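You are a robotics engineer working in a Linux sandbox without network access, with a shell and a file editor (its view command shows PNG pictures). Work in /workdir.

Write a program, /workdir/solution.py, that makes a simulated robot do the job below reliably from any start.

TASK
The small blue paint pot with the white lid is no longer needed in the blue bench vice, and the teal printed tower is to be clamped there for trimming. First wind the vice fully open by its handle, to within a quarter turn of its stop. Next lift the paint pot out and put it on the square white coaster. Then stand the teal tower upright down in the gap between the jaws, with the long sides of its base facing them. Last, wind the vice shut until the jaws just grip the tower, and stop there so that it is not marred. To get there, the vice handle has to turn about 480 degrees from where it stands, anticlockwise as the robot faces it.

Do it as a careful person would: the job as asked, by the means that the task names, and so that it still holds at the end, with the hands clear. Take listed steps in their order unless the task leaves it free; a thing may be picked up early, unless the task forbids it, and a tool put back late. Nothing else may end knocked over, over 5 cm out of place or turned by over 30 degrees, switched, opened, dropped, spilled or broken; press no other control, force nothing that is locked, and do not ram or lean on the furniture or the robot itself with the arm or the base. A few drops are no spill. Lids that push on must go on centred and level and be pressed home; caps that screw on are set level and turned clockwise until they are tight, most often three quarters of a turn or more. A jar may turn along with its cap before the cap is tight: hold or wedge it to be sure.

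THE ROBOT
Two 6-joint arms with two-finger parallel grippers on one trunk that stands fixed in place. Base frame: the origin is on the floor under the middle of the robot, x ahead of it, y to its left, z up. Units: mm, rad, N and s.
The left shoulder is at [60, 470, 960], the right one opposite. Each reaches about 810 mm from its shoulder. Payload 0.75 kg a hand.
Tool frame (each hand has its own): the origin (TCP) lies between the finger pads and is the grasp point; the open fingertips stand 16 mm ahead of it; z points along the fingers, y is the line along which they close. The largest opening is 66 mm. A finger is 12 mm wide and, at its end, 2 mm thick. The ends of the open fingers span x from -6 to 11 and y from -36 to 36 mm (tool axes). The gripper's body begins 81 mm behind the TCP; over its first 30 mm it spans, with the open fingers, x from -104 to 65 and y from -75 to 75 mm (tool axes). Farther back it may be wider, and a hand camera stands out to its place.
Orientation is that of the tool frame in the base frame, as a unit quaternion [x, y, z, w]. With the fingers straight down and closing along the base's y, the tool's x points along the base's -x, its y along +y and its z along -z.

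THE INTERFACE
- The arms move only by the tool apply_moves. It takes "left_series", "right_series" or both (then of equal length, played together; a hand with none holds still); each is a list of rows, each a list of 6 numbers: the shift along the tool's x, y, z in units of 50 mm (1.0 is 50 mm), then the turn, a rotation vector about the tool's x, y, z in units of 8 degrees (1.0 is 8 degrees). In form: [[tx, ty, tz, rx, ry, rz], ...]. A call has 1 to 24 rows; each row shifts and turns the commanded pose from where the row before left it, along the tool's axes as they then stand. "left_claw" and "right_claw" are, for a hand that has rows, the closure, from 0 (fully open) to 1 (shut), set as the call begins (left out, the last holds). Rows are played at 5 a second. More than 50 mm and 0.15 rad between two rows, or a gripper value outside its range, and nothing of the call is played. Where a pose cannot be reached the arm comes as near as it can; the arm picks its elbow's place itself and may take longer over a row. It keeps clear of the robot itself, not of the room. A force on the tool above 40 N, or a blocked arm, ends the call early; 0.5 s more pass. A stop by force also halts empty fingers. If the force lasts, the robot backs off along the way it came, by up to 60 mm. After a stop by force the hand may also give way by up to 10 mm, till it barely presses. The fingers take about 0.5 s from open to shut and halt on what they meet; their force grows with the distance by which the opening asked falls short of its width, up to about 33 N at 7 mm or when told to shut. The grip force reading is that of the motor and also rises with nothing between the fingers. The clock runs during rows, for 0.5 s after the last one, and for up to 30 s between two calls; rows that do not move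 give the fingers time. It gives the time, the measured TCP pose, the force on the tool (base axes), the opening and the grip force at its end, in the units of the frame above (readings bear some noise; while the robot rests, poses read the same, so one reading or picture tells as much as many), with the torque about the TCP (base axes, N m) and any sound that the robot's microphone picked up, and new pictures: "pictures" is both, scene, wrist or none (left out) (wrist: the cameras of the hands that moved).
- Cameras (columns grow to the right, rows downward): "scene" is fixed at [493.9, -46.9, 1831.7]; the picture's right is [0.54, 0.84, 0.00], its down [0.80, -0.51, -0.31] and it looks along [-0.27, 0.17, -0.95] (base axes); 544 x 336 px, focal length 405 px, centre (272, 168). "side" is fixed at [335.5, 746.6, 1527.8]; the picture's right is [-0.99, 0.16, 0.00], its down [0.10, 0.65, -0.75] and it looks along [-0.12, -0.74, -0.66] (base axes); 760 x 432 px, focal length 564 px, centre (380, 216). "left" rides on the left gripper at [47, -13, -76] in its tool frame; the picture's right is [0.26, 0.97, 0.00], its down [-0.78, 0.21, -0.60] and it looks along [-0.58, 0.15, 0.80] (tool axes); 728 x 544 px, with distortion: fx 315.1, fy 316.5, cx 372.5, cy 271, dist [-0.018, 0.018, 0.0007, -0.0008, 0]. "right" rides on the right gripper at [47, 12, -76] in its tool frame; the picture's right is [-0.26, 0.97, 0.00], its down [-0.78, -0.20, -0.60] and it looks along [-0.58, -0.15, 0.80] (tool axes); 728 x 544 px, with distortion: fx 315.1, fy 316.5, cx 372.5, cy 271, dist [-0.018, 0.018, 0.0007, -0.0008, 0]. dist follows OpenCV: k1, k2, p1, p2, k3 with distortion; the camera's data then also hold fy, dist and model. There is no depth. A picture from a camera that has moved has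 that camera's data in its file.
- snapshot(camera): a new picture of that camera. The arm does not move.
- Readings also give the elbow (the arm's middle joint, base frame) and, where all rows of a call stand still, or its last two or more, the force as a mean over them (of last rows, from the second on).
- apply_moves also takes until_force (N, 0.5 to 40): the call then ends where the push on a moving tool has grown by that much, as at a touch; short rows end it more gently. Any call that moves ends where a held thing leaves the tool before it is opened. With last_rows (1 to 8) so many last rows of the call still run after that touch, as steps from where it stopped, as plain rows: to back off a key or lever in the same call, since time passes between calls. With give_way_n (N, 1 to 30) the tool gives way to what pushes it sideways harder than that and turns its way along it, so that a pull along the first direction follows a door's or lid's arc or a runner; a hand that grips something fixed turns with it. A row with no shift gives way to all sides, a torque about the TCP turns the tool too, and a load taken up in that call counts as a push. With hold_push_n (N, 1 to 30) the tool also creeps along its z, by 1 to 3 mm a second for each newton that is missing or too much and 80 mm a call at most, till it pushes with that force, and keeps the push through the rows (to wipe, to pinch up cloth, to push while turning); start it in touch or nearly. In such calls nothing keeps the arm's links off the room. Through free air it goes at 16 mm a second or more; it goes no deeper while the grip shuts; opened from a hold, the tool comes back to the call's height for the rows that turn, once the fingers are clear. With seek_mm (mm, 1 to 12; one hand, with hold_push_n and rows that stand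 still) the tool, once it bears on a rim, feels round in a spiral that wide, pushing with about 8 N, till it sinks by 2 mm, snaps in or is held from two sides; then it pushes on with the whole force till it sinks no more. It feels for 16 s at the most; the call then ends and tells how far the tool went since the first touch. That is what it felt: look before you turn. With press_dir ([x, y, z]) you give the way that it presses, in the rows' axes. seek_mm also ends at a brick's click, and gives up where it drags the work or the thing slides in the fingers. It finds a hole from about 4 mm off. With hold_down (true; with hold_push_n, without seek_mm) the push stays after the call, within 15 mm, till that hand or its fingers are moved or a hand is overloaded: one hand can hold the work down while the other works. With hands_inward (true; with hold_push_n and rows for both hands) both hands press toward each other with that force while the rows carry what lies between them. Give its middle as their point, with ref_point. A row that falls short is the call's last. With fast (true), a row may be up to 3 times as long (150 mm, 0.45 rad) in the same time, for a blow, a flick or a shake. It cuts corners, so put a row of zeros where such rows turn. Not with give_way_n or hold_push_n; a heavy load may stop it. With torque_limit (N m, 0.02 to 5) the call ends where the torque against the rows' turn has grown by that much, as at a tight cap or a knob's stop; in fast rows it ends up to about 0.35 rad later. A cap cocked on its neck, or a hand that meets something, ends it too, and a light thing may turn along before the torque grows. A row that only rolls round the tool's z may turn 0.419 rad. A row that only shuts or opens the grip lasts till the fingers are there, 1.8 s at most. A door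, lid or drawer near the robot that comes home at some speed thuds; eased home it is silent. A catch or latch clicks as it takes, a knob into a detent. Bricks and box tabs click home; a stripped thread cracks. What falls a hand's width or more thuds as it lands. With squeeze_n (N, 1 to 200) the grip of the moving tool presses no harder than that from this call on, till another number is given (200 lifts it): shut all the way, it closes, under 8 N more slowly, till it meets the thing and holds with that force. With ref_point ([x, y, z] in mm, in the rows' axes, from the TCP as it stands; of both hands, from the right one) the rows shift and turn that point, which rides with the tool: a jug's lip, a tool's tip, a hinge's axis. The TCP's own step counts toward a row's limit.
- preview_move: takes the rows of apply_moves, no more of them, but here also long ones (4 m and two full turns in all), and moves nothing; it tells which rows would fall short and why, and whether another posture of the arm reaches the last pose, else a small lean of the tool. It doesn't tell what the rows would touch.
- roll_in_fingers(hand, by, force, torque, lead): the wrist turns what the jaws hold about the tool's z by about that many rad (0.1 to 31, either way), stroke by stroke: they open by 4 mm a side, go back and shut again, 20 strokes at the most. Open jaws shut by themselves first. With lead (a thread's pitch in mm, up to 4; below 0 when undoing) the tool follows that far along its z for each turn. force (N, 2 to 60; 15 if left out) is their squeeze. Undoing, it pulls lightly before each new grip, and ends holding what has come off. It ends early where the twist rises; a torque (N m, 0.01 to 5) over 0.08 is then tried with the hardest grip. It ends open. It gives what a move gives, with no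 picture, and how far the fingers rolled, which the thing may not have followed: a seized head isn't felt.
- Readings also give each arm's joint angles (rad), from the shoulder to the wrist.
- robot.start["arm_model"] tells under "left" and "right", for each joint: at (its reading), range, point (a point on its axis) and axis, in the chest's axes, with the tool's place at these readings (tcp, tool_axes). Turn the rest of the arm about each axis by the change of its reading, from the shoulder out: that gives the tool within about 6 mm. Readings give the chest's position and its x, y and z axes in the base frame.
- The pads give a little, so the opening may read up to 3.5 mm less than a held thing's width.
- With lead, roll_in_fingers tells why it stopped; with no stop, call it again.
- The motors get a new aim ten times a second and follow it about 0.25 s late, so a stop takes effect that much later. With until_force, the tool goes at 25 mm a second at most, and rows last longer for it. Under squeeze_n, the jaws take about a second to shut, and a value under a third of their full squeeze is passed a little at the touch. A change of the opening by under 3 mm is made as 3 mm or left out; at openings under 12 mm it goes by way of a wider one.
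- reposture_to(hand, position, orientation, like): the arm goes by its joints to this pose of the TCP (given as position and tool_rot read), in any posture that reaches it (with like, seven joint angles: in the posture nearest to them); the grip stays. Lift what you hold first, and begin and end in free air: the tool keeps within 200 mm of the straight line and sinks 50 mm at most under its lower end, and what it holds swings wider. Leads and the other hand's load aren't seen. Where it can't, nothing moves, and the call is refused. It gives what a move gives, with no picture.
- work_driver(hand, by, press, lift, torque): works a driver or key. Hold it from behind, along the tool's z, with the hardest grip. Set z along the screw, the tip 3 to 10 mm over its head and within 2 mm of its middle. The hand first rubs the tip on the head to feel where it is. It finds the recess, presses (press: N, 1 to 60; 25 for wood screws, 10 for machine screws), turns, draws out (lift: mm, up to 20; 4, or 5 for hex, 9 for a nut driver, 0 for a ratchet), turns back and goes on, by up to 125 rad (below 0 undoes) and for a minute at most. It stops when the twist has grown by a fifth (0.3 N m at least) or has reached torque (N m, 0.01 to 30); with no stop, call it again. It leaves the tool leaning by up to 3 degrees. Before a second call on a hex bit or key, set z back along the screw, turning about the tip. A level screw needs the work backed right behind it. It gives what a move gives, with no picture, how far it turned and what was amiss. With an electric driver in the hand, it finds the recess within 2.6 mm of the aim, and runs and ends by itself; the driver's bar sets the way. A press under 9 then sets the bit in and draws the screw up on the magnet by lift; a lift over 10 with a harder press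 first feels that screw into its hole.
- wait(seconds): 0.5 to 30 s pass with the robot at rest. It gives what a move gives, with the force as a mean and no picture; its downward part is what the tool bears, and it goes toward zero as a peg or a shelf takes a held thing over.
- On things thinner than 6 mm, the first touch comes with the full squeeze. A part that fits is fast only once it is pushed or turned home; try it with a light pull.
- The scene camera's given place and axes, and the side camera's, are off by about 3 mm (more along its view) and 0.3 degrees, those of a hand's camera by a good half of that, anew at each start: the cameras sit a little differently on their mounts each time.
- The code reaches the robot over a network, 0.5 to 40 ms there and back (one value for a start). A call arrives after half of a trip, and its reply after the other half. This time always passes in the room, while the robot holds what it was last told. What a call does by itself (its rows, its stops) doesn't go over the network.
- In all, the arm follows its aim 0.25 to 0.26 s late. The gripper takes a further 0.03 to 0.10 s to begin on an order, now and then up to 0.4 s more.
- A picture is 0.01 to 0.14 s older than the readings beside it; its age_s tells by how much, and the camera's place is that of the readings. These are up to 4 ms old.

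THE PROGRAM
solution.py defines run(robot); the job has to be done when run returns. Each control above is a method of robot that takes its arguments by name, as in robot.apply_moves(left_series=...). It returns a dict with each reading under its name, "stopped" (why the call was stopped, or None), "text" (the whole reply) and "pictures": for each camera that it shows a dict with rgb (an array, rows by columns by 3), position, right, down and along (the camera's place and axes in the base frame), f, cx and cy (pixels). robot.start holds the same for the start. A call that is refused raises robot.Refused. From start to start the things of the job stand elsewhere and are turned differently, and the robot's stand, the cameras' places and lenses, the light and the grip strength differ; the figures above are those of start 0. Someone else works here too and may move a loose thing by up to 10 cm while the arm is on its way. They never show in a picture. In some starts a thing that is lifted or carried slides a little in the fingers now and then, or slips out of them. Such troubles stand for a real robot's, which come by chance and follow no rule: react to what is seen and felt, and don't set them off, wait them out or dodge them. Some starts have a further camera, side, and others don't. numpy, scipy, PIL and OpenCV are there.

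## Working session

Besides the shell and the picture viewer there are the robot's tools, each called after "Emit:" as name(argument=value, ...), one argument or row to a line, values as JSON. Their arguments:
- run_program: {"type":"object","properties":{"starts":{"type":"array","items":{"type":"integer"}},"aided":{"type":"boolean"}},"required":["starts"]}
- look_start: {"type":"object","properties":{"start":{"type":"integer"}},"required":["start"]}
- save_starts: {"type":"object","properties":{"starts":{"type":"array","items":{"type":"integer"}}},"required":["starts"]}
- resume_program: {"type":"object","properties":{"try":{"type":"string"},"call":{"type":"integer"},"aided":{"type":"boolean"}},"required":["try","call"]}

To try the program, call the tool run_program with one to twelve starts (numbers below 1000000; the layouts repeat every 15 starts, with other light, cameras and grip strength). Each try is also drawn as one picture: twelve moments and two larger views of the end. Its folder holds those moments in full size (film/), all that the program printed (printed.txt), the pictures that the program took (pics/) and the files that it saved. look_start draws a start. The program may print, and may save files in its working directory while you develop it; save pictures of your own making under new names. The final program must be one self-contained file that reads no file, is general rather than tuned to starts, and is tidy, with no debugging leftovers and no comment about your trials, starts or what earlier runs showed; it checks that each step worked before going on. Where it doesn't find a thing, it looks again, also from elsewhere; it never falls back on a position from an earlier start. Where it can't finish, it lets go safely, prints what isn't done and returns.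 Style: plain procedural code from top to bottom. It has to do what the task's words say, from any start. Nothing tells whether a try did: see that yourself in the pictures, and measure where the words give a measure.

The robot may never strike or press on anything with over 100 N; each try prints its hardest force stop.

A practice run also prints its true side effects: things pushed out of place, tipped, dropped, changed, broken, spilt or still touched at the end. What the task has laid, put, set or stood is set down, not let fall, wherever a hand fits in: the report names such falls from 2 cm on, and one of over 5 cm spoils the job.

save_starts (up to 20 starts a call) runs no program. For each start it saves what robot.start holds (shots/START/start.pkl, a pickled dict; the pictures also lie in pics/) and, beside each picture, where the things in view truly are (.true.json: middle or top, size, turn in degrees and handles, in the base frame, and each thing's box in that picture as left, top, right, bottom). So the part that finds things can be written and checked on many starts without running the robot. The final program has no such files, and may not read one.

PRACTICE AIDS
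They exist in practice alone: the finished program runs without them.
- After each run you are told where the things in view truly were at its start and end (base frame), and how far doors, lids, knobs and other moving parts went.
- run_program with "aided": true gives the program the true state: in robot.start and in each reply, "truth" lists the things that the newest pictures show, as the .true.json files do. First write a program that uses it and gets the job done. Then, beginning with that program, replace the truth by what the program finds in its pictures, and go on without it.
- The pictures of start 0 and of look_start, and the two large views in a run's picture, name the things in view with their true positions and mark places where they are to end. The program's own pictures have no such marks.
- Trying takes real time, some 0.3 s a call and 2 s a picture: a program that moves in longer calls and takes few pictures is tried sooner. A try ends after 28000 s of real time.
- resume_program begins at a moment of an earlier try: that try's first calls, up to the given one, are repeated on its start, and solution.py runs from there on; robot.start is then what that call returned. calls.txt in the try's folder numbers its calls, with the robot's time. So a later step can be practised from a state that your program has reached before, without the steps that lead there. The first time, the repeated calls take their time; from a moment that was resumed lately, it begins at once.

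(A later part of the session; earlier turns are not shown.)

```bash
cd /workdir; cat > truth.py <<'E'
import json,glob,pickle,numpy as np
def truth(s):
    T={}
    for f in sorted(glob.glob(f'shots/{s}/pics/000_*.true.json')):
        for t in json.load(open(f))['things']:
            t=dict(t); b=t.pop('box',None)
            T.setdefault(t['name'],t).setdefault('boxes',{})
            if b: T[t['name']]['boxes'][f.split('_')[-1].split('.')[0]]=b
    return T
def start(s): return pickle.load(open(f'shots/{s}/start.pkl','rb'))
E
python3 -c "
from truth import *
for s in range(15):
    T=truth(s); d=start(s)
    print('=====',s,list(d['pictures']),d['left_position'],d['right_position'],d['chest position'],d['chest axes'][0], d['arm_model']['left']['point'][1])
    for c in ('scene','side'):
        if c in d['pictures']:
            p=d['pictures'][c]; print('   ',c,p['position'],p['along'],p['f'],p['rgb'].shape)
    for n,t in T.items():
        if any(k in n for k in ('vice','pot','coaster','tower')): print('  ',{k:v for k,v in t.items() if k not in('boxes','moves')}, list(t['boxes']))
    print('   others',[(n,t.get('centre')) for n,t in T.items() if not any(k in n for k in ('vice','pot','coaster','tower'))])
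" > all.txt; head -c 29000 all.txt
```

```text
===== 0 ['scene', 'right', 'left', 'side'] [309.2, 173.1, 1120.5] [287.0, -41.2, 1122.1] [0.0, 0.2, 959.8] [1.0, -0.0004, 0.0] [60.0, 470.0, 0.0]
    scene [ 493.9  -46.9 1831.7] [-0.2655  0.1691 -0.9492] 404.7 (336, 544, 3)
    side [ 335.5  746.6 1527.8] [-0.1199 -0.7429 -0.6586] 563.9 (432, 760, 3)
   {'name': 'vice handle', 'centre': [268.0, 76.0, 907.0], 'handles': [[233.0, 100.0, 866.0]], 'axis': [1.0, 0.0, 0.0], 'pivot': [288.0, 70.0, 918.0], 'now': 480.0, 'shut_open': [0.0, 2400.0]} ['left', 'right', 'scene', 'side']
   {'name': 'settled paint pot', 'centre': [390.0, 75.0, 994.0], 'size': [40.0, 39.0, 63.0], 'yaw': -179.0, 'tilt': 74, 'foot_top_z': [966.0, 1022.0]} ['left', 'right', 'scene', 'side']
   {'name': 'blank coaster', 'centre': [430.0, 260.0, 863.0], 'size': [95.0, 95.0, 6.0], 'yaw': 180.0, 'tilt': 0, 'foot_top_z': [860.0, 866.0]} ['left', 'right', 'scene', 'side']
   {'name': 'stringy test tower', 'centre': [430.0, -140.0, 899.0], 'size': [50.0, 22.0, 78.0], 'yaw': -90.0, 'tilt': 0, 'foot_top_z': [860.0, 938.0]} ['right', 'scene', 'side']
   {'name': 'bench vice jaw gap', 'top': [375.0, 70.0, 928.0], 'size': [90.0, 38.0], 'yaw': -90.0} []
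   {'name': 'vice jaw', 'centre': [369.0, 70.0, 928.0], 'axis': [1.0, 0.0, 0.0], 'now': 8.0, 'shut_open': [0.0, 40.0]} ['left', 'right', 'scene', 'side']
   others [('pencil', [590.0, 290.0, 864.0]), ('extrusion offcut', [600.0, 0.0, 870.0]), ('tarnished brass gear', [400.0, -330.0, 867.0]), ('rough wood offcut', [430.0, 500.0, 877.0]), ('polishing tumbler power switch', [548.0, -285.0, 910.0]), ('wall hook', [609.0, -130.0, 868.0])]
===== 1 ['scene', 'right', 'left', 'side'] [285.0, 210.5, 1121.1] [287.3, -41.0, 1118.6] [0.0, 0.0, 959.8] [1.0, -0.0004, 0.0] [60.0, 470.0, 0.0]
    scene [ 293.1    4.5 1877.6] [-0.0744  0.1435 -0.9868] 335.7 (336, 544, 3)
    side [ 355.8 1101.9 1619.4] [-0.1013 -0.8371 -0.5375] 593.5 (432, 760, 3)
   {'name': 'vice handle', 'centre': [268.0, 76.0, 907.0], 'handles': [[233.0, 100.0, 866.0]], 'axis': [1.0, 0.0, 0.0], 'pivot': [288.0, 70.0, 918.0], 'now': 480.0, 'shut_open': [0.0, 2400.0]} ['left', 'right', 'scene', 'side']
   {'name': 'settled paint pot', 'centre': [390.0, 75.0, 994.0], 'size': [40.0, 39.0, 63.0], 'yaw': -179.0, 'tilt': 74, 'foot_top_z': [966.0, 1022.0]} ['left', 'scene', 'side']
   {'name': 'blank coaster', 'centre': [430.0, 260.0, 863.0], 'size': [95.0, 95.0, 6.0], 'yaw': 180.0, 'tilt': 0, 'foot_top_z': [860.0, 866.0]} ['left', 'right', 'scene', 'side']
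   {'name': 'stringy test tower', 'centre': [430.0, -140.0, 899.0], 'size': [50.0, 22.0, 78.0], 'yaw': -90.0, 'tilt': 0, 'foot_top_z': [860.0, 938.0]} ['left', 'right', 'scene', 'side']
   {'name': 'bench vice jaw gap', 'top': [375.0, 70.0, 928.0], 'size': [90.0, 38.0], 'yaw': -90.0} []
   {'name': 'vice jaw', 'centre': [369.0, 70.0, 928.0], 'axis': [1.0, 0.0, 0.0], 'now': 8.0, 'shut_open': [0.0, 40.0]} ['left', 'right', 'scene', 'side']
   others [('tarnished brass gear', [400.0, -330.0, 867.0]), ('extrusion offcut', [600.0, 0.0, 870.0]), ('pencil', [590.0, 290.0, 864.0]), ('rough wood offcut', [430.0, 500.0, 877.0]), ('polishing tumbler power switch', [548.0, -285.0, 910.0]), ('wall hook', [609.0, -130.0, 868.0]), ('polishing tumbler timer dial', [555.0, -338.0, 911.0])]
===== 2 ['scene', 'right', 'left', 'side'] [284.5, 59.1, 1119.5] [283.6, -212.6, 1121.3] [0.0, 0.1, 960.0] [1.0, -0.0004, 0.0] [60.0, 470.0, 0.0]
    scene [ 444.5  -96.9 1874.6] [-0.0765  0.0554 -0.9955] 361.1 (336, 544, 3)
    side [ 915.   199.3 1577.3] [-0.6133 -0.305  -0.7285] 502.9 (432, 760, 3)
   {'name': 'vice handle', 'centre': [368.0, -74.0, 907.0], 'handles': [[333.0, -50.0, 866.0]], 'axis': [1.0, 0.0, 0.0], 'pivot': [388.0, -80.0, 918.0], 'now': 480.0, 'shut_open': [0.0, 2400.0]} ['left', 'right', 'scene', 'side']
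   {'name': 'settled paint pot', 'centre': [490.0, -75.0, 994.0], 'size': [40.0, 39.0, 63.0], 'yaw': -179.0, 'tilt': 74, 'foot_top_z': [966.0, 1022.0]} ['right', 'scene', 'side']
   {'name': 'blank coaster', 'centre': [530.0, 110.0, 863.0], 'size': [95.0, 95.0, 6.0], 'yaw': 180.0, 'tilt': 0, 'foot_top_z': [860.0, 866.0]} ['left', 'scene', 'side']
   {'name': 'stringy test tower', 'centre': [530.0, -290.0, 899.0], 'size': [50.0, 22.0, 78.0], 'yaw': -90.0, 'tilt': 0, 'foot_top_z': [860.0, 938.0]} ['right', 'scene', 'side']
   {'name': 'vice jaw', 'centre': [469.0, -80.0, 928.0], 'axis': [1.0, 0.0, 0.0], 'now': 8.0, 'shut_open': [0.0, 40.0]} ['right', 'scene', 'side']
   others [('tarnished brass gear', [500.0, -480.0, 867.0]), ('rough wood offcut', [530.0, 350.0, 877.0])]
===== 3 ['scene', 'right', 'left', 'side'] [286.3, 49.8, 1119.6] [275.4, -223.1, 1154.6] [-0.0, -0.1, 960.0] [1.0, 0.0, 0.0] [60.0, 470.0, 0.0]
    scene [ 113.6 -210.1 1851.5] [ 0.2493  0.1847 -0.9507] 439.5 (336, 544, 3)
    side [ 773.8 -211.8 1706.4] [-0.5452  0.2233 -0.808 ] 505.0 (432, 760, 3)
   {'name': 'vice handle', 'centre': [318.0, -73.0, 907.0], 'handles': [[283.0, -50.0, 866.0]], 'axis': [1.0, 0.0, 0.0], 'pivot': [338.0, -80.0, 918.0], 'now': 480.0, 'shut_open': [0.0, 2400.0]} ['left', 'right', 'scene', 'side']
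   {'name': 'settled paint pot', 'centre': [440.0, -75.0, 994.0], 'size': [40.0, 39.0, 63.0], 'yaw': -179.0, 'tilt': 74, 'foot_top_z': [966.0, 1022.0]} ['scene', 'side']
   {'name': 'blank coaster', 'centre': [480.0, 110.0, 863.0], 'size': [95.0, 95.0, 6.0], 'yaw': -180.0, 'tilt': 0, 'foot_top_z': [860.0, 866.0]} ['left', 'right', 'scene', 'side']
   {'name': 'stringy test tower', 'centre': [480.0, -290.0, 899.0], 'size': [50.0, 22.0, 78.0], 'yaw': -90.0, 'tilt': 0, 'foot_top_z': [860.0, 938.0]} ['right', 'scene', 'side']
   {'name': 'bench vice jaw gap', 'top': [425.0, -80.0, 928.0], 'size': [90.0, 38.0], 'yaw': -90.0} []
   {'name': 'vice jaw', 'centre': [419.0, -80.0, 928.0], 'axis': [1.0, 0.0, 0.0], 'now': 8.0, 'shut_open': [0.0, 40.0]} ['left', 'right', 'scene', 'side']
   others [('tarnished brass gear', [450.0, -480.0, 867.0]), ('rough wood offcut', [480.0, 350.0, 877.0]), ('pencil', [640.0, 140.0, 864.0])]
===== 4 ['scene', 'right', 'left', 'side'] [271.6, 102.1, 1120.0] [271.6, -101.2, 1120.5] [-0.0, -0.1, 960.2] [1.0, 0.0, 0.0] [60.0, 470.0, 0.0]
    scene [ 615.6 -302.1 2152.8] [-0.1959  0.252  -0.9477] 461.6 (336, 544, 3)
    side [ 601.5 -643.9 1476.5] [-0.3105  0.7534 -0.5796] 583.6 (432, 760, 3)
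   {'name': 'vice handle', 'centre': [368.0, 27.0, 907.0], 'handles': [[333.0, 50.0, 866.0]], 'axis': [1.0, 0.0, 0.0], 'pivot': [388.0, 20.0, 918.0], 'now': 480.0, 'shut_open': [0.0, 2400.0]} ['left', 'right', 'scene', 'side']
   {'name': 'settled paint pot', 'centre': [490.0, 25.0, 994.0], 'size': [40.0, 39.0, 63.0], 'yaw': -179.0, 'tilt': 74, 'foot_top_z': [966.0, 1022.0]} ['left', 'right', 'scene', 'side']
   {'name': 'blank coaster', 'centre': [530.0, 210.0, 863.0], 'size': [95.0, 95.0, 6.0], 'yaw': -180.0, 'tilt': 0, 'foot_top_z': [860.0, 866.0]} ['left', 'right', 'scene', 'side']
   {'name': 'stringy test tower', 'centre': [530.0, -190.0, 899.0], 'size': [50.0, 22.0, 78.0], 'yaw': -90.0, 'tilt': 0, 'foot_top_z': [860.0, 938.0]} ['left', 'right', 'scene', 'side']
   {'name': 'bench vice jaw gap', 'top': [475.0, 20.0, 928.0], 'size': [90.0, 38.0], 'yaw': -90.0} []
   {'name': 'vice jaw', 'centre': [469.0, 20.0, 928.0], 'axis': [1.0, 0.0, 0.0], 'now': 8.0, 'shut_open': [0.0, 40.0]} ['left', 'right', 'scene', 'side']
   others [('tarnished brass gear', [500.0, -380.0, 867.0])]
===== 5 ['scene', 'right', 'left', 'side'] [258.1, 133.0, 1120.2] [280.9, -75.2, 1120.0] [0.0, 0.1, 960.0] [1.0, -0.0004, 0.0] [60.0, 470.0, 0.0]
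    scene [-149.   -10.  1815.6] [ 0.488  0.038 -0.872] 461.6 (336, 544, 3)
    side [ 701.3  308.2 1635.7] [-0.531  -0.3438 -0.7745] 455.9 (432, 760, 3)
   {'name': 'vice handle', 'centre': [218.0, 27.0, 907.0], 'handles': [[183.0, 50.0, 866.0]], 'axis': [1.0, 0.0, 0.0], 'pivot': [238.0, 20.0, 918.0], 'now': 480.0, 'shut_open': [0.0, 2400.0]} ['left', 'right', 'scene', 'side']
   {'name': 'settled paint pot', 'centre': [340.0, 25.0, 994.0], 'size': [40.0, 39.0, 63.0], 'yaw': -179.0, 'tilt': 74, 'foot_top_z': [966.0, 1022.0]} ['right', 'scene', 'side']
   {'name': 'blank coaster', 'centre': [380.0, 210.0, 863.0], 'size': [95.0, 95.0, 6.0], 'yaw': 180.0, 'tilt': 0, 'foot_top_z': [860.0, 866.0]} ['left', 'right', 'scene', 'side']
   {'name': 'stringy test tower', 'centre': [380.0, -190.0, 899.0], 'size': [50.0, 22.0, 78.0], 'yaw': -90.0, 'tilt': 0, 'foot_top_z': [860.0, 938.0]} ['left', 'right', 'scene', 'side']
   {'name': 'bench vice jaw gap', 'top': [325.0, 20.0, 928.0], 'size': [90.0, 38.0], 'yaw': -90.0} []
   {'name': 'vice jaw', 'centre': [319.0, 20.0, 928.0], 'axis': [1.0, 0.0, 0.0], 'now': 8.0, 'shut_open': [0.0, 40.0]} ['left', 'right', 'scene', 'side']
   others [('extrusion offcut', [550.0, -50.0, 870.0]), ('wall hook', [558.0, -180.0, 868.0]), ('pencil', [540.0, 240.0, 864.0]), ('polishing tumbler power switch', [498.0, -335.0, 910.0]), ('tarnished brass gear', [350.0, -380.0, 867.0]), ('rough wood offcut', [380.0, 450.0, 877.0]), ('polishing tumbler timer dial', [505.0, -388.0, 911.0])]
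===== 6 ['scene', 'right', 'left', 'side'] [290.3, 202.6, 1121.2] [280.4, -75.2, 1119.9] [0.1, -0.0, 960.1] [1.0, 0.0, 0.0] [60.0, 470.0, 0.0]
    scene [ 391.4   77.3 1875.6] [-0.1462 -0.0374 -0.9886] 384.2 (336, 544, 3)
    side [ 515.6  800.5 1952.5] [-0.1816 -0.5559 -0.8112] 593.5 (432, 760, 3)
   {'name': 'vice handle', 'centre': [318.0, 77.0, 907.0], 'handles': [[283.0, 100.0, 866.0]], 'axis': [1.0, 0.0, 0.0], 'pivot': [338.0, 70.0, 918.0], 'now': 480.0, 'shut_open': [0.0, 2400.0]} ['left', 'right', 'scene', 'side']
   {'name': 'settled paint pot', 'centre': [440.0, 75.0, 994.0], 'size': [40.0, 39.0, 63.0], 'yaw': -179.0, 'tilt': 74, 'foot_top_z': [966.0, 1022.0]} ['right', 'scene', 'side']
   {'name': 'blank coaster', 'centre': [480.0, 260.0, 863.0], 'size': [95.0, 95.0, 6.0], 'yaw': -180.0, 'tilt': 0, 'foot_top_z': [860.0, 866.0]} ['left', 'right', 'scene', 'side']
   {'name': 'stringy test tower', 'centre': [480.0, -140.0, 899.0], 'size': [50.0, 22.0, 78.0], 'yaw': -90.0, 'tilt': 0, 'foot_top_z': [860.0, 938.0]} ['right', 'scene', 'side']
   {'name': 'bench vice jaw gap', 'top': [425.0, 70.0, 928.0], 'size': [90.0, 38.0], 'yaw': -90.0} []
   {'name': 'vice jaw', 'centre': [419.0, 70.0, 928.0], 'axis': [1.0, 0.0, 0.0], 'now': 8.0, 'shut_open': [0.0, 40.0]} ['left', 'right', 'scene', 'side']
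   others [('tarnished brass gear', [450.0, -330.0, 867.0]), ('rough wood offcut', [480.0, 500.0, 877.0]), ('polishing tumbler power switch', [598.0, -285.0, 910.0]), ('pencil', [640.0, 290.0, 864.0])]
===== 7 ['scene', 'right', 'left', 'side'] [304.7, 181.4, 1121.0] [274.2, -95.8, 1119.9] [0.1, 0.1, 960.0] [1.0, -0.0004, 0.0] [60.0, 470.0, 0.0]
    scene [ 430.3  242.2 1814.5] [-0.2189 -0.2471 -0.9439] 372.2 (336, 544, 3)
    side [-233.1  473.9 1616.5] [ 0.4999 -0.5694 -0.6525] 593.5 (432, 760, 3)
   {'name': 'vice handle', 'centre': [218.0, 27.0, 907.0], 'handles': [[183.0, 50.0, 866.0]], 'axis': [1.0, 0.0, 0.0], 'pivot': [238.0, 20.0, 918.0], 'now': 480.0, 'shut_open': [0.0, 2400.0]} ['right', 'scene', 'side']
   {'name': 'settled paint pot', 'centre': [340.0, 25.0, 994.0], 'size': [40.0, 39.0, 63.0], 'yaw': -179.0, 'tilt': 74, 'foot_top_z': [966.0, 1022.0]} ['left', 'right', 'scene', 'side']
   {'name': 'blank coaster', 'centre': [380.0, 210.0, 863.0], 'size': [95.0, 95.0, 6.0], 'yaw': 180.0, 'tilt': 0, 'foot_top_z': [860.0, 866.0]} ['left', 'right', 'scene', 'side']
   {'name': 'stringy test tower', 'centre': [380.0, -190.0, 899.0], 'size': [50.0, 22.0, 78.0], 'yaw': -90.0, 'tilt': 0, 'foot_top_z': [860.0, 938.0]} ['right', 'scene', 'side']
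   {'name': 'bench vice jaw gap', 'top': [325.0, 20.0, 928.0], 'size': [90.0, 38.0], 'yaw': -90.0} []
   {'name': 'vice jaw', 'centre': [319.0, 20.0, 928.0], 'axis': [1.0, 0.0, 0.0], 'now': 8.0, 'shut_open': [0.0, 40.0]} ['left', 'right', 'scene', 'side']
   others [('pencil', [540.0, 240.0, 864.0]), ('rough wood offcut', [380.0, 450.0, 877.0]), ('extrusion offcut', [550.0, -50.0, 870.0]), ('tarnished brass gear', [350.0, -380.0, 867.0]), ('polishing tumbler power switch', [498.0, -335.0, 910.0]), ('wall hook', [558.0, -180.0, 868.0]), ('drill bench second drawer', [442.0, 332.0, 746.0]), ('polishing tumbler timer dial', [505.0, -388.0, 911.0])]
===== 8 ['scene', 'right', 'left', 'side'] [304.0, 182.2, 1120.7] [275.4, -91.4, 1119.7] [-0.0, 0.1, 960.1] [1.0, 0.0, 0.0] [60.0, 470.0, 0.0]
    scene [ 334.2  252.9 1836.2] [-0.1366 -0.2236 -0.9651] 406.7 (336, 544, 3)
    side [-266.6  432.6 1622.4] [ 0.5646 -0.4999 -0.6568] 593.5 (432, 760, 3)
   {'name': 'vice handle', 'centre': [218.0, 27.0, 907.0], 'handles': [[183.0, 50.0, 866.0]], 'axis': [1.0, 0.0, 0.0], 'pivot': [238.0, 20.0, 918.0], 'now': 480.0, 'shut_open': [0.0, 2400.0]} ['left', 'right', 'scene', 'side']
   {'name': 'settled paint pot', 'centre': [340.0, 25.0, 994.0], 'size': [40.0, 39.0, 63.0], 'yaw': -179.0, 'tilt': 74, 'foot_top_z': [966.0, 1022.0]} ['left', 'right', 'scene', 'side']
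   {'name': 'blank coaster', 'centre': [380.0, 210.0, 863.0], 'size': [95.0, 95.0, 6.0], 'yaw': -180.0, 'tilt': 0, 'foot_top_z': [860.0, 866.0]} ['left', 'right', 'scene', 'side']
   {'name': 'stringy test tower', 'centre': [380.0, -190.0, 899.0], 'size': [50.0, 22.0, 78.0], 'yaw': -90.0, 'tilt': 0, 'foot_top_z': [860.0, 938.0]} ['left', 'right', 'scene', 'side']
   {'name': 'bench vice jaw gap', 'top': [325.0, 20.0, 928.0], 'size': [90.0, 38.0], 'yaw': -90.0} []
   {'name': 'vice jaw', 'centre': [319.0, 20.0, 928.0], 'axis': [1.0, 0.0, 0.0], 'now': 8.0, 'shut_open': [0.0, 40.0]} ['left', 'right', 'scene', 'side']
   others [('pencil', [540.0, 240.0, 864.0]), ('extrusion offcut', [550.0, -50.0, 870.0]), ('rough wood offcut', [380.0, 450.0, 877.0]), ('polishing tumbler power switch', [498.0, -335.0, 910.0]), ('tarnished brass gear', [350.0, -380.0, 867.0]), ('wall hook', [559.0, -180.0, 868.0]), ('polishing tumbler timer dial', [505.0, -388.0, 911.0]), ('drill bench second drawer', [442.0, 333.0, 746.0])]
===== 9 ['scene', 'right', 'left', 'side'] [350.9, 292.3, 1121.4] [285.8, -53.8, 1119.3] [-0.1, -0.1, 959.9] [1.0, -0.0004, 0.0] [60.0, 470.0, 0.0]
    scene [ 307.2   23.6 2229.1] [-0.0872  0.0377 -0.9955] 461.6 (336, 544, 3)
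    side [ 763.9  143.7 1687.6] [-0.5952 -0.0945 -0.798 ] 483.1 (432, 760, 3)
   {'name': 'vice handle', 'centre': [268.0, 76.0, 907.0], 'handles': [[233.0, 100.0, 866.0]], 'axis': [1.0, 0.0, 0.0], 'pivot': [288.0, 70.0, 918.0], 'now': 480.0, 'shut_open': [0.0, 2400.0]} ['right', 'scene', 'side']
   {'name': 'settled paint pot', 'centre': [390.0, 75.0, 994.0], 'size': [40.0, 39.0, 63.0], 'yaw': -179.0, 'tilt': 74, 'foot_top_z': [966.0, 1022.0]} ['left', 'scene', 'side']
   {'name': 'blank coaster', 'centre': [430.0, 260.0, 863.0], 'size': [95.0, 95.0, 6.0], 'yaw': 180.0, 'tilt': 0, 'foot_top_z': [860.0, 866.0]} ['left', 'right', 'scene', 'side']
   {'name': 'stringy test tower', 'centre': [430.0, -140.0, 899.0], 'size': [50.0, 22.0, 78.0], 'yaw': -90.0, 'tilt': 0, 'foot_top_z': [860.0, 938.0]} ['right', 'scene', 'side']
   {'name': 'bench vice jaw gap', 'top': [375.0, 70.0, 928.0], 'size': [90.0, 38.0], 'yaw': -90.0} []
   {'name': 'vice jaw', 'centre': [369.0, 70.0, 928.0], 'axis': [1.0, 0.0, 0.0], 'now': 8.0, 'shut_open': [0.0, 40.0]} ['left', 'right', 'scene', 'side']
   others [('rough wood offcut', [430.0, 500.0, 877.0]), ('pencil', [590.0, 290.0, 864.0]), ('tarnished brass gear', [400.0, -330.0, 867.0]), ('extrusion offcut', [600.0, 0.0, 870.0]), ('polishing tumbler power switch', [548.0, -285.0, 910.0]), ('drill bench second drawer', [492.0, 382.0, 746.0]), ('wall hook', [609.0, -130.0, 868.0]), ('polishing tumbler timer dial', [555.0, -338.0, 911.0])]
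===== 10 ['scene', 'right', 'left', 'side'] [262.1, 125.3, 1120.3] [278.2, -83.2, 1142.2] [-0.0, -0.0, 960.0] [1.0, -0.0004, 0.0] [60.0, 470.0, 0.0]
    scene [ 113.3 -243.2 2198.1] [ 0.114   0.27   -0.9561] 461.6 (336, 544, 3)
    side [ 800.8  127.2 1650.1] [-0.6208 -0.155  -0.7685] 474.7 (432, 760, 3)
   {'name': 'vice handle', 'centre': [268.0, 26.0, 907.0], 'handles': [[233.0, 50.0, 866.0]], 'axis': [1.0, 0.0, 0.0], 'pivot': [288.0, 20.0, 918.0], 'now': 480.0, 'shut_open': [0.0, 2400.0]} ['left', 'right', 'scene', 'side']
   {'name': 'settled paint pot', 'centre': [390.0, 25.0, 994.0], 'size': [40.0, 39.0, 63.0], 'yaw': -179.0, 'tilt': 74, 'foot_top_z': [966.0, 1022.0]} ['left', 'scene', 'side']
   {'name': 'blank coaster', 'centre': [430.0, 210.0, 863.0], 'size': [95.0, 95.0, 6.0], 'yaw': 180.0, 'tilt': 0, 'foot_top_z': [860.0, 866.0]} ['left', 'right', 'scene', 'side']
   {'name': 'stringy test tower', 'centre': [430.0, -190.0, 899.0], 'size': [50.0, 22.0, 78.0], 'yaw': -90.0, 'tilt': 0, 'foot_top_z': [860.0, 938.0]} ['left', 'right', 'scene', 'side']
   {'name': 'vice jaw', 'centre': [369.0, 20.0, 928.0], 'axis': [1.0, 0.0, 0.0], 'now': 8.0, 'shut_open': [0.0, 40.0]} ['left', 'right', 'scene', 'side']
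   others [('tarnished brass gear', [400.0, -380.0, 867.0]), ('extrusion offcut', [600.0, -50.0, 870.0]), ('polishing tumbler power switch', [548.0, -335.0, 910.0]), ('pencil', [590.0, 240.0, 864.0]), ('wall hook', [608.0, -180.0, 868.0]), ('rough wood offcut', [430.0, 450.0, 877.0])]
===== 11 ['scene', 'right', 'left', 'side'] [298.1, 191.4, 1145.4] [280.8, -73.3, 1119.4] [-0.2, -0.1, 959.9] [1.0, 0.0, 0.0] [60.0, 470.0, 0.0]
    scene [ 309.9 -165.6 2201.1] [-0.0793  0.1472 -0.9859] 461.6 (336, 544, 3)
    side [-425.1  428.5 1493.2] [ 0.7467 -0.4441 -0.4952] 593.5 (432, 760, 3)
   {'name': 'vice handle', 'centre': [218.0, 77.0, 907.0], 'handles': [[183.0, 100.0, 866.0]], 'axis': [1.0, 0.0, 0.0], 'pivot': [238.0, 70.0, 918.0], 'now': 480.0, 'shut_open': [0.0, 2400.0]} ['left', 'right', 'scene', 'side']
   {'name': 'settled paint pot', 'centre': [340.0, 75.0, 994.0], 'size': [40.0, 39.0, 63.0], 'yaw': -179.0, 'tilt': 74, 'foot_top_z': [966.0, 1022.0]} ['left', 'right', 'scene', 'side']
   {'name': 'blank coaster', 'centre': [380.0, 260.0, 863.0], 'size': [95.0, 95.0, 6.0], 'yaw': -180.0, 'tilt': 0, 'foot_top_z': [860.0, 866.0]} ['left', 'right', 'scene', 'side']
   {'name': 'stringy test tower', 'centre': [380.0, -140.0, 899.0], 'size': [50.0, 22.0, 78.0], 'yaw': -90.0, 'tilt': 0, 'foot_top_z': [860.0, 938.0]} ['left', 'right', 'scene', 'side']
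   {'name': 'bench vice jaw gap', 'top': [325.0, 70.0, 928.0], 'size': [90.0, 38.0], 'yaw': -90.0} []
   {'name': 'vice jaw', 'centre': [319.0, 70.0, 928.0], 'axis': [1.0, 0.0, 0.0], 'now': 8.0, 'shut_open': [0.0, 40.0]} ['left', 'right', 'scene', 'side']
   others [('tarnished brass gear', [350.0, -330.0, 867.0]), ('polishing tumbler power switch', [498.0, -285.0, 910.0]), ('extrusion offcut', [550.0, 0.0, 870.0]), ('wall hook', [559.0, -130.0, 868.0]), ('pencil', [540.0, 290.0, 864.0]), ('polishing tumbler timer dial', [505.0, -338.0, 911.0]), ('rough wood offcut', [380.0, 500.0, 877.0])]
===== 12 ['scene', 'right', 'left', 'side'] [262.3, 124.7, 1153.2] [266.2, -114.9, 1120.3] [0.0, -0.1, 960.0] [1.0, 0.0, 0.0] [60.0, 470.0, 0.0]
    scene [ 360.6   79.  1881.3] [ 0.0229 -0.0784 -0.9967] 461.6 (336, 544, 3)
    side [ 918.1    4.8 1642.4] [-0.6754  0.0287 -0.7369] 525.4 (432, 760, 3)
   {'name': 'vice handle', 'centre': [368.0, 27.0, 907.0], 'handles': [[333.0, 50.0, 866.0]], 'axis': [1.0, 0.0, 0.0], 'pivot': [388.0, 20.0, 918.0], 'now': 480.0, 'shut_open': [0.0, 2400.0]} ['left', 'right', 'scene', 'side']
   {'name': 'settled paint pot', 'centre': [490.0, 25.0, 994.0], 'size': [40.0, 39.0, 63.0], 'yaw': -179.0, 'tilt': 74, 'foot_top_z': [966.0, 1022.0]} ['left', 'right', 'scene', 'side']
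   {'name': 'blank coaster', 'centre': [530.0, 210.0, 863.0], 'size': [95.0, 95.0, 6.0], 'yaw': -180.0, 'tilt': 0, 'foot_top_z': [860.0, 866.0]} ['left', 'right', 'scene', 'side']
   {'name': 'stringy test tower', 'centre': [530.0, -190.0, 899.0], 'size': [50.0, 22.0, 78.0], 'yaw': -90.0, 'tilt': 0, 'foot_top_z': [860.0, 938.0]} ['right', 'scene', 'side']
   {'name': 'vice jaw', 'centre': [469.0, 20.0, 928.0], 'axis': [1.0, 0.0, 0.0], 'now': 8.0, 'shut_open': [0.0, 40.0]} ['left', 'right', 'scene', 'side']
   others [('tarnished brass gear', [500.0, -380.0, 867.0])]
===== 13 ['scene', 'right', 'left', 'side'] [280.3, 76.4, 1120.2] [263.2, -120.8, 1120.0] [0.1, -0.0, 960.1] [1.0, -0.0004, 0.0] [60.0, 470.0, 0.0]
    scene [ 782.  -199.  2131.2] [-0.3246  0.2085 -0.9226] 461.6 (336, 544, 3)
    side [ 275.2  623.1 1568.4] [ 0.0607 -0.7359 -0.6744] 593.5 (432, 760, 3)
   {'name': 'vice handle', 'centre': [368.0, -24.0, 907.0], 'handles': [[333.0, 0.0, 866.0]], 'axis': [1.0, 0.0, 0.0], 'pivot': [388.0, -30.0, 918.0], 'now': 480.0, 'shut_open': [0.0, 2400.0]} ['left', 'right', 'scene', 'side']
   {'name': 'settled paint pot', 'centre': [490.0, -25.0, 994.0], 'size': [40.0, 39.0, 63.0], 'yaw': -179.0, 'tilt': 74, 'foot_top_z': [966.0, 1022.0]} ['left', 'right', 'scene', 'side']
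   {'name': 'blank coaster', 'centre': [530.0, 160.0, 863.0], 'size': [95.0, 95.0, 6.0], 'yaw': 180.0, 'tilt': 0, 'foot_top_z': [860.0, 866.0]} ['left', 'right', 'scene', 'side']
   {'name': 'stringy test tower', 'centre': [530.0, -240.0, 899.0], 'size': [50.0, 22.0, 78.0], 'yaw': -90.0, 'tilt': 0, 'foot_top_z': [860.0, 938.0]} ['right', 'scene', 'side']
   {'name': 'vice jaw', 'centre': [469.0, -30.0, 928.0], 'axis': [1.0, 0.0, 0.0], 'now': 8.0, 'shut_open': [0.0, 40.0]} ['left', 'right', 'scene', 'side']
   others []
===== 14 ['scene', 'right', 'left', 'side'] [278.8, 81.7, 1119.6] [302.0, -185.1, 1158.8] [-0.1, -0.0, 959.9] [1.0, 0.0, 0.0] [60.0, 470.0, 0.0]
    scene [ 339.9  -65.7 1880.6] [-0.0336 -0.0097 -0.9994] 412.1 (336, 544, 3)
    side [ 232.2  926.1 1749.7] [ 0.039  -0.7727 -0.6335] 593.5 (432, 760, 3)
   {'name': 'vice handle', 'centre': [318.0, -23.0, 907.0], 'handles': [[283.0, 0.0, 866.0]], 'axis': [1.0, 0.0, 0.0], 'pivot': [338.0, -30.0, 918.0], 'now': 480.0, 'shut_open': [0.0, 2400.0]} ['left', 'right', 'scene', 'side']
   {'name': 'settled paint pot', 'centre': [440.0, -25.0, 994.0], 'size': [40.0, 39.0, 63.0], 'yaw': -179.0, 'tilt': 74, 'foot_top_z': [966.0, 1022.0]} ['left', 'scene', 'side']
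   {'name': 'blank coaster', 'centre': [480.0, 160.0, 863.0], 'size': [95.0, 95.0, 6.0], 'yaw': -180.0, 'tilt': 0, 'foot_top_z': [860.0, 866.0]} ['left', 'right', 'scene', 'side']
   {'name': 'stringy test tower', 'centre': [480.0, -240.0, 899.0], 'size': [50.0, 22.0, 78.0], 'yaw': -90.0, 'tilt': 0, 'foot_top_z': [860.0, 938.0]} ['right', 'scene', 'side']
   {'name': 'bench vice jaw gap', 'top': [425.0, -30.0, 928.0], 'size': [90.0, 38.0], 'yaw': -90.0} []
   {'name': 'vice jaw', 'centre': [419.0, -30.0, 928.0], 'axis': [1.0, 0.0, 0.0], 'now': 8.0, 'shut_open': [0.0, 40.0]} ['left', 'right', 'scene', 'side']
   others [('tarnished brass gear', [450.0, -430.0, 867.0]), ('polishing tumbler power switch', [598.0, -385.0, 910.0]), ('rough wood offcut', [480.0, 400.0, 877.0])]
```

```bash
cd /workdir; mkdir -p v; cat > crops.py <<'E'
from truth import *
import cv2
def proj(p,X):
    X=np.atleast_2d(X)-p['position']
    z=X@p['along']
    return np.stack([p['cx']+p['f']*(X@p['right'])/z,p['cy']+p['f']*(X@p['down'])/z],-1)
ims=[]
for s in range(15):
    d=start(s);T=truth(s)
    p=d['pictures']['side']
    c=proj(p,np.array(T['vice jaw']['centre'])+[0,0,20])[0]
    h=90
    im=cv2.getRectSubPix(p['rgb'],(2*h,2*h),tuple(c))
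    ims.append(cv2.resize(im,(500,500),interpolation=cv2.INTER_CUBIC))
for k in range(2):
    sel=(ims+[ims[0]*0])[k*8:k*8+8]
    cv2.imwrite(f'v/side{k}.png',np.vstack([np.hstack(sel[:4]),np.hstack(sel[4:])])[...,::-1])
E
python3 crops.py
```

```text
(no output)
```

View /workdir/v/side0.png

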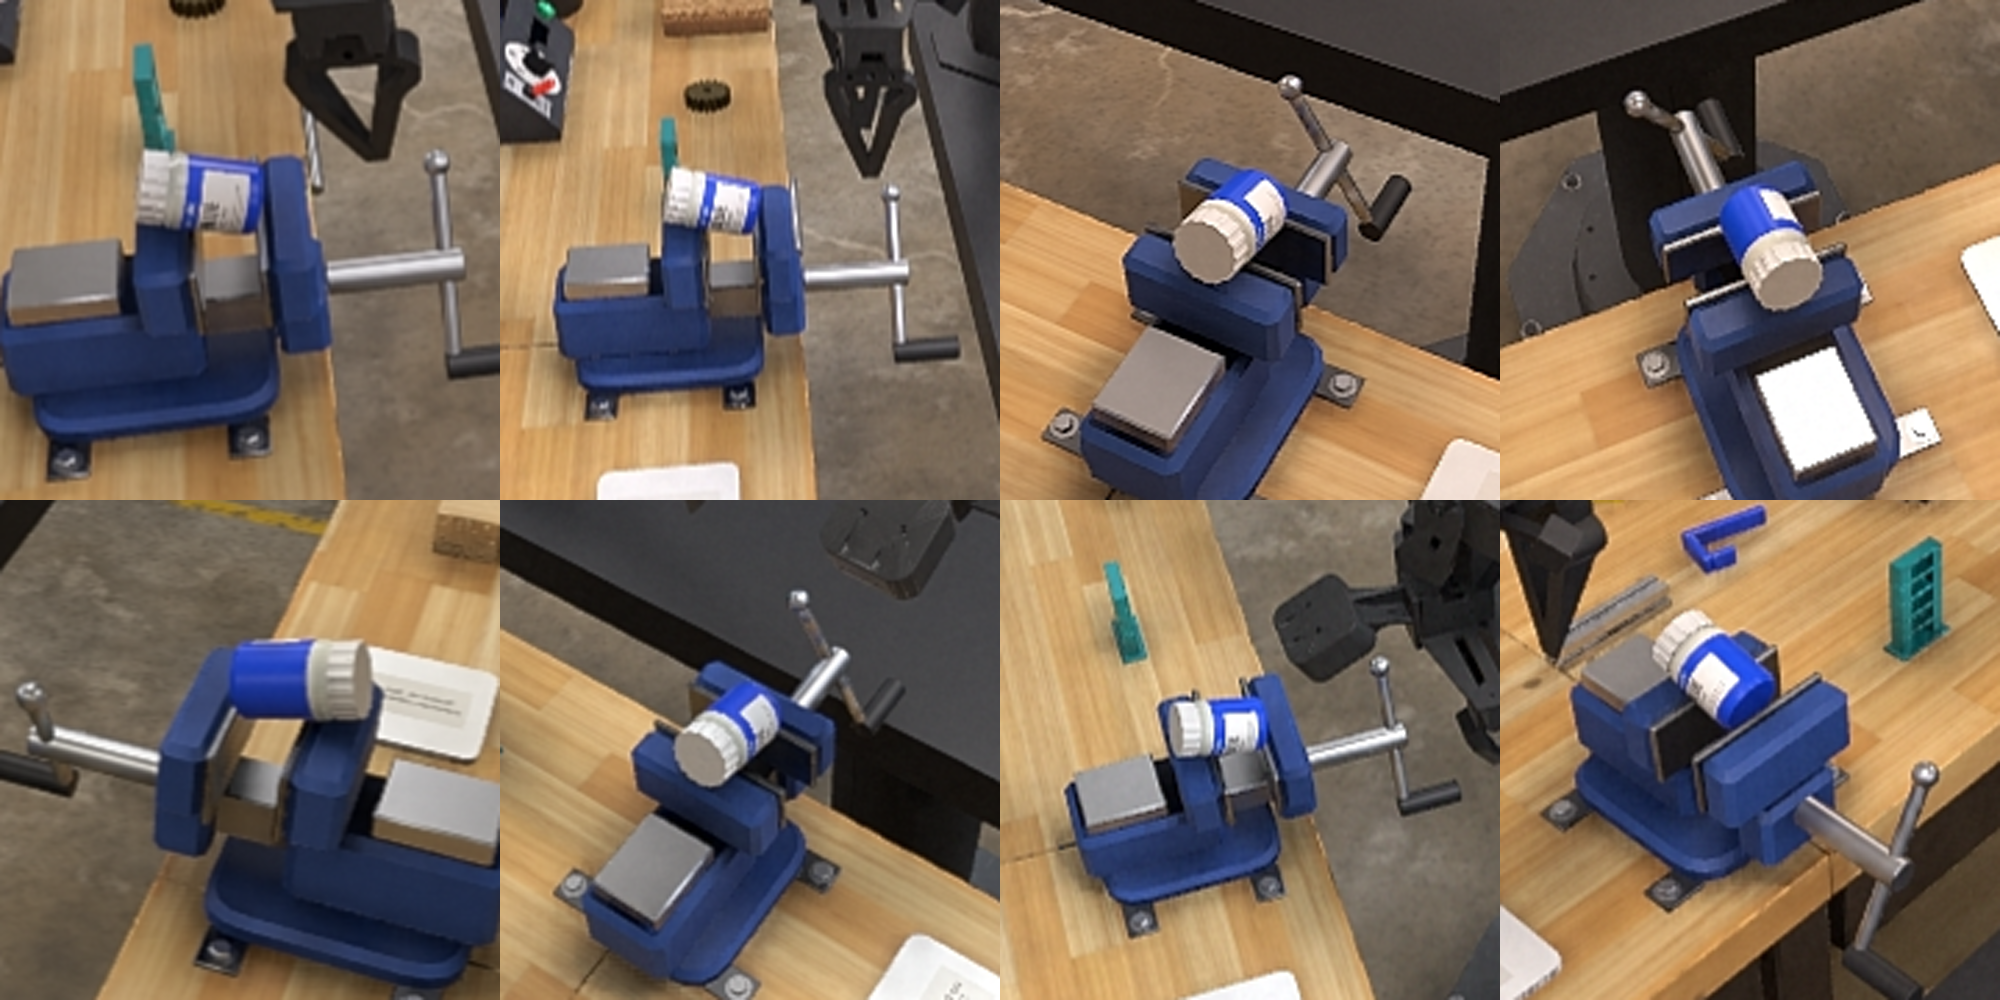

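```bash
cd /workdir; cat > kin.py <<'E'
import numpy as np
from scipy.spatial.transform import Rotation as Rot
from truth import *
class Arm:
    def __init__(s,d,h):
        m=d['arm_model'][h]; s.idx=[0,1,3,4,5,6]
        s.at=np.array(m['at'])[s.idx]; s.ax=np.array(m['axis'])[s.idx]; s.ax/=np.linalg.norm(s.ax,axis=1)[:,None]
        s.pt=np.array(m['point'])[s.idx]+d['chest position']; s.rg=np.array(m['range'])[s.idx]
        s.tcp=np.array(m['tcp'])+d['chest position']; s.R=Rot.from_matrix(np.array(m['tool_axes']).T).as_matrix()
    def fk(s,q,full=False):
        R=np.eye(3);t=np.zeros(3);A=[];P=[]
        for i in range(6):
            A.append(R@s.ax[i]);P.append(R@s.pt[i]+t)
            Ri=Rot.from_rotvec(s.ax[i]*(q[i]-s.at[i])).as_matrix()
            t=t+R@(s.pt[i]-Ri@s.pt[i]);R=R@Ri
        p=R@s.tcp+t
        if full: return p,R@s.R,np.array(A),np.array(P)
        return p,R@s.R
    def jac(s,q):
        p,R,A,P=s.fk(q,True)
        return np.vstack([np.cross(A,p-P).T,A.T])
    def ik(s,p,R,q0,n=60):
        q=np.array(q0,float)
        for _ in range(n):
            pp,RR,A,P=s.fk(q,True)
            e=np.r_[p-pp,200*Rot.from_matrix(R@RR.T).as_rotvec()]
            if np.linalg.norm(e)<.05:break
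            J=np.vstack([np.cross(A,pp-P).T,200*A.T])
            dq=np.linalg.solve(J.T@J+25*np.eye(6),J.T@e)
            dq*=min(1,.3/np.abs(dq).max())
            q=np.clip(q+dq,s.rg[:,0],s.rg[:,1])
        return q,np.linalg.norm(e)
R0=np.array([[-1,0,0],[0,1,0],[0,0,-1.]])
def ori(tilt,yaw=0,roll=0):
    return Rot.from_euler('z',yaw,degrees=True).as_matrix()@Rot.from_euler('y',-tilt,degrees=True).as_matrix()@R0@Rot.from_euler('z',roll,degrees=True).as_matrix()
if __name__=='__main__':
    np.set_printoptions(precision=2,suppress=True,linewidth=200)
    d=start(0)
    for h in('left','right'):
        a=Arm(d,h)
        print(h, [np.linalg.norm(a.pt[i+1]-a.pt[i]) for i in range(5)], np.linalg.norm(a.tcp-a.pt[5]))
    a=Arm(d,'left')
    for tilt,yaw in[(30,0),(45,0),(60,0),(75,0),(90,0),(60,-30),(75,-30),(60,-45)]:
        print('tilt',tilt,'yaw',yaw, ori(tilt,yaw)[:,2])
        for kx,ky in[(183,20),(183,70),(333,-80),(333,70)]:
            q=a.at.copy();Q=[];E=[]
            for t in np.linspace(0,1,8):
                q,e=a.ik(a.tcp*(1-t)+t*np.array([kx,ky,978]),ori(tilt*t,yaw*t),q)
            for th in np.radians(np.arange(0,361,20)):
                q,e=a.ik(np.array([kx,ky+60*np.sin(th),918+60*np.cos(th)]),ori(tilt,yaw),q);Q.append(q);E.append(e)
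            Q=np.array(Q);print('  ',kx,ky,Q.min(0),Q.max(0),round(max(E),1))
E
python3 kin.py
```

```text
left [np.float64(48.0), np.float64(305.8763475654828), np.float64(200.00112499683596), np.float64(99.94583533094315), np.float64(104.70864338725819)] 95.00673660325357
right [np.float64(48.10000000000002), np.float64(305.80611504677273), np.float64(200.0427204374106), np.float64(100.06457914766841), np.float64(104.80038167869424)] 95.00026315753026
tilt 30 yaw 0 [ 0.5   0.   -0.87]
   183 20 [ 1.51  0.22  1.21 -0.62  1.03  1.63] [ 1.53  0.62  1.85 -0.53  1.38  1.86] 0.0
   183 70 [ 1.5   0.07  1.5  -0.66  0.96  1.67] [ 1.52  0.46  2.05 -0.55  1.29  1.92] 0.0
   333 -80 [ 1.23  0.64  0.14 -0.54  1.15  1.14] [ 1.29  1.13  1.18 -0.48  1.73  1.44] 40.3
   333 70 [ 1.1   0.19  1.33 -0.67  0.82  1.34] [ 1.21  0.56  1.89 -0.53  1.18  1.57] 0.0
tilt 45 yaw 0 [ 0.71  0.   -0.71]
   183 20 [ 1.61  0.26  1.27 -0.9   1.13  1.8 ] [ 1.62  0.67  1.89 -0.8   1.4   2.13] 0.0
   183 70 [ 1.61  0.12  1.55 -0.93  1.07  1.88] [ 1.62  0.52  2.09 -0.81  1.33  2.21] 0.0
   333 -80 [ 1.31  0.63  0.2  -0.87  1.11  1.23] [ 1.36  1.22  1.3  -0.75  1.6   1.7 ] 78.4
   333 70 [ 1.2   0.19  1.45 -1.08  0.85  1.62] [ 1.29  0.57  2.   -0.85  1.12  1.99] 0.0
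tilt 60 yaw 0 [ 0.87  0.   -0.5 ]
   183 20 [ 1.67  0.34  1.3  -1.11  1.28  1.96] [ 1.7   0.74  1.91 -1.05  1.46  2.33] 0.0
   183 70 [ 1.68  0.21  1.58 -1.13  1.25  2.06] [ 1.72  0.6   2.11 -1.05  1.42  2.44] 0.0
   333 -80 [ 1.37  0.66  0.03 -1.18  1.16  1.29] [ 1.41  1.22  1.38 -1.02  1.54  1.96] 118.5
   333 70 [ 1.29  0.24  1.54 -1.4   1.01  1.91] [ 1.36  0.62  2.07 -1.17  1.16  2.33] 0.0
tilt 75 yaw 0 [ 0.97  0.   -0.26]
   183 20 [ 1.71  0.45  1.31 -1.28  1.47  2.09] [ 1.75  0.84  1.91 -1.26  1.57  2.48] 0.0
   183 70 [ 1.72  0.33  1.59 -1.28  1.44  2.21] [ 1.77  0.72  2.11 -1.25  1.54  2.6 ] 0.0
   333 -80 [ 1.41  0.72  0.03 -1.45  1.29  0.53] [ 1.44  1.22  1.41 -1.28  1.74  2.16] 160.6
   333 70 [ 1.34  0.33  1.58 -1.62  1.22  2.15] [ 1.4   0.72  2.1  -1.45  1.28  2.57] 0.0
tilt 90 yaw 0 [ 1.  0. -0.]
   183 20 [ 1.72  0.57  1.29 -1.48  1.67  2.18] [ 1.76  0.96  1.9  -1.41  1.7   2.59] 0.0
   183 70 [ 1.74  0.46  1.57 -1.46  1.66  2.32] [ 1.79  0.85  2.1  -1.37  1.7   2.72] 0.0
   333 -80 [ 1.42  0.82  0.03 -1.67  1.45  0.16] [ 1.45  1.22  1.41 -1.45  1.56  2.3 ] 241.3
   333 70 [ 1.36  0.46  1.57 -1.76  1.44  2.32] [ 1.41  0.85  2.1  -1.68  1.49  2.72] 0.0
tilt 60 yaw -30 [ 0.75 -0.43 -0.5 ]
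   183 20 [ 1.63  0.11  1.76 -1.61  0.89  1.92] [ 1.66  0.51  2.27 -1.3   0.94  2.44] 0.0
   183 70 [ 1.64 -0.03  1.98 -1.67  0.9   2.  ] [ 1.68  0.41  2.45 -1.34  0.94  2.56] 0.0
   333 -80 [ 1.28  0.42  1.13 -1.65  0.63  1.49] [ 1.34  0.82  1.78 -1.14  0.76  2.11] 0.0
   333 70 [ 1.12  0.04  1.9  -2.16  0.54  1.9 ] [ 1.25  0.45  2.35 -1.51  0.67  2.62] 0.0
tilt 75 yaw -30 [ 0.84 -0.48 -0.26]
   183 20 [ 1.68  0.21  1.83 -1.81  1.09  2.25] [ 1.72  0.62  2.31 -1.64  1.17  2.71] 0.0
   183 70 [ 1.69  0.09  2.04 -1.84  1.11  2.34] [ 1.75  0.54  2.49 -1.66  1.21  2.83] 0.0
   333 -80 [ 1.31  0.48  1.25 -2.05  0.8   1.98] [ 1.37  0.87  1.86 -1.66  0.89  2.51] 0.0
   333 70 [ 1.16  0.13  1.99 -2.39  0.8   2.42] [ 1.29  0.56  2.43 -2.02  1.04  2.89] 0.0
tilt 60 yaw -45 [ 0.61 -0.61 -0.5 ]
   183 20 [ 1.57  0.01  1.93 -2.    0.66  1.92] [ 1.57  0.43  2.4  -1.48  0.74  2.59] 0.0
   183 70 [ 1.57 -0.14  2.13 -2.09  0.66  2.  ] [ 1.57  0.33  2.58 -1.54  0.78  2.72] 0.0
   333 -80 [ 1.18  0.35  1.31 -2.11  0.35  1.38] [ 1.27  0.74  1.89 -1.17  0.45  2.37] 0.0
   333 70 [ 0.97 -0.01  2.   -2.79  0.25  2.04] [ 1.15  0.4   2.41 -1.86  0.57  2.93] 0.0
```

```bash
cd /workdir; python3 -c "
from truth import *
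import cv2
ims=[start(s)['pictures']['scene']['rgb'] for s in range(15)]
ims.append(ims[0]*0)
cv2.imwrite('v/scenes.png',np.vstack([np.hstack(ims[i*4:i*4+4]) for i in range(4)])[...,::-1])
"
```

```text
(no output)
```

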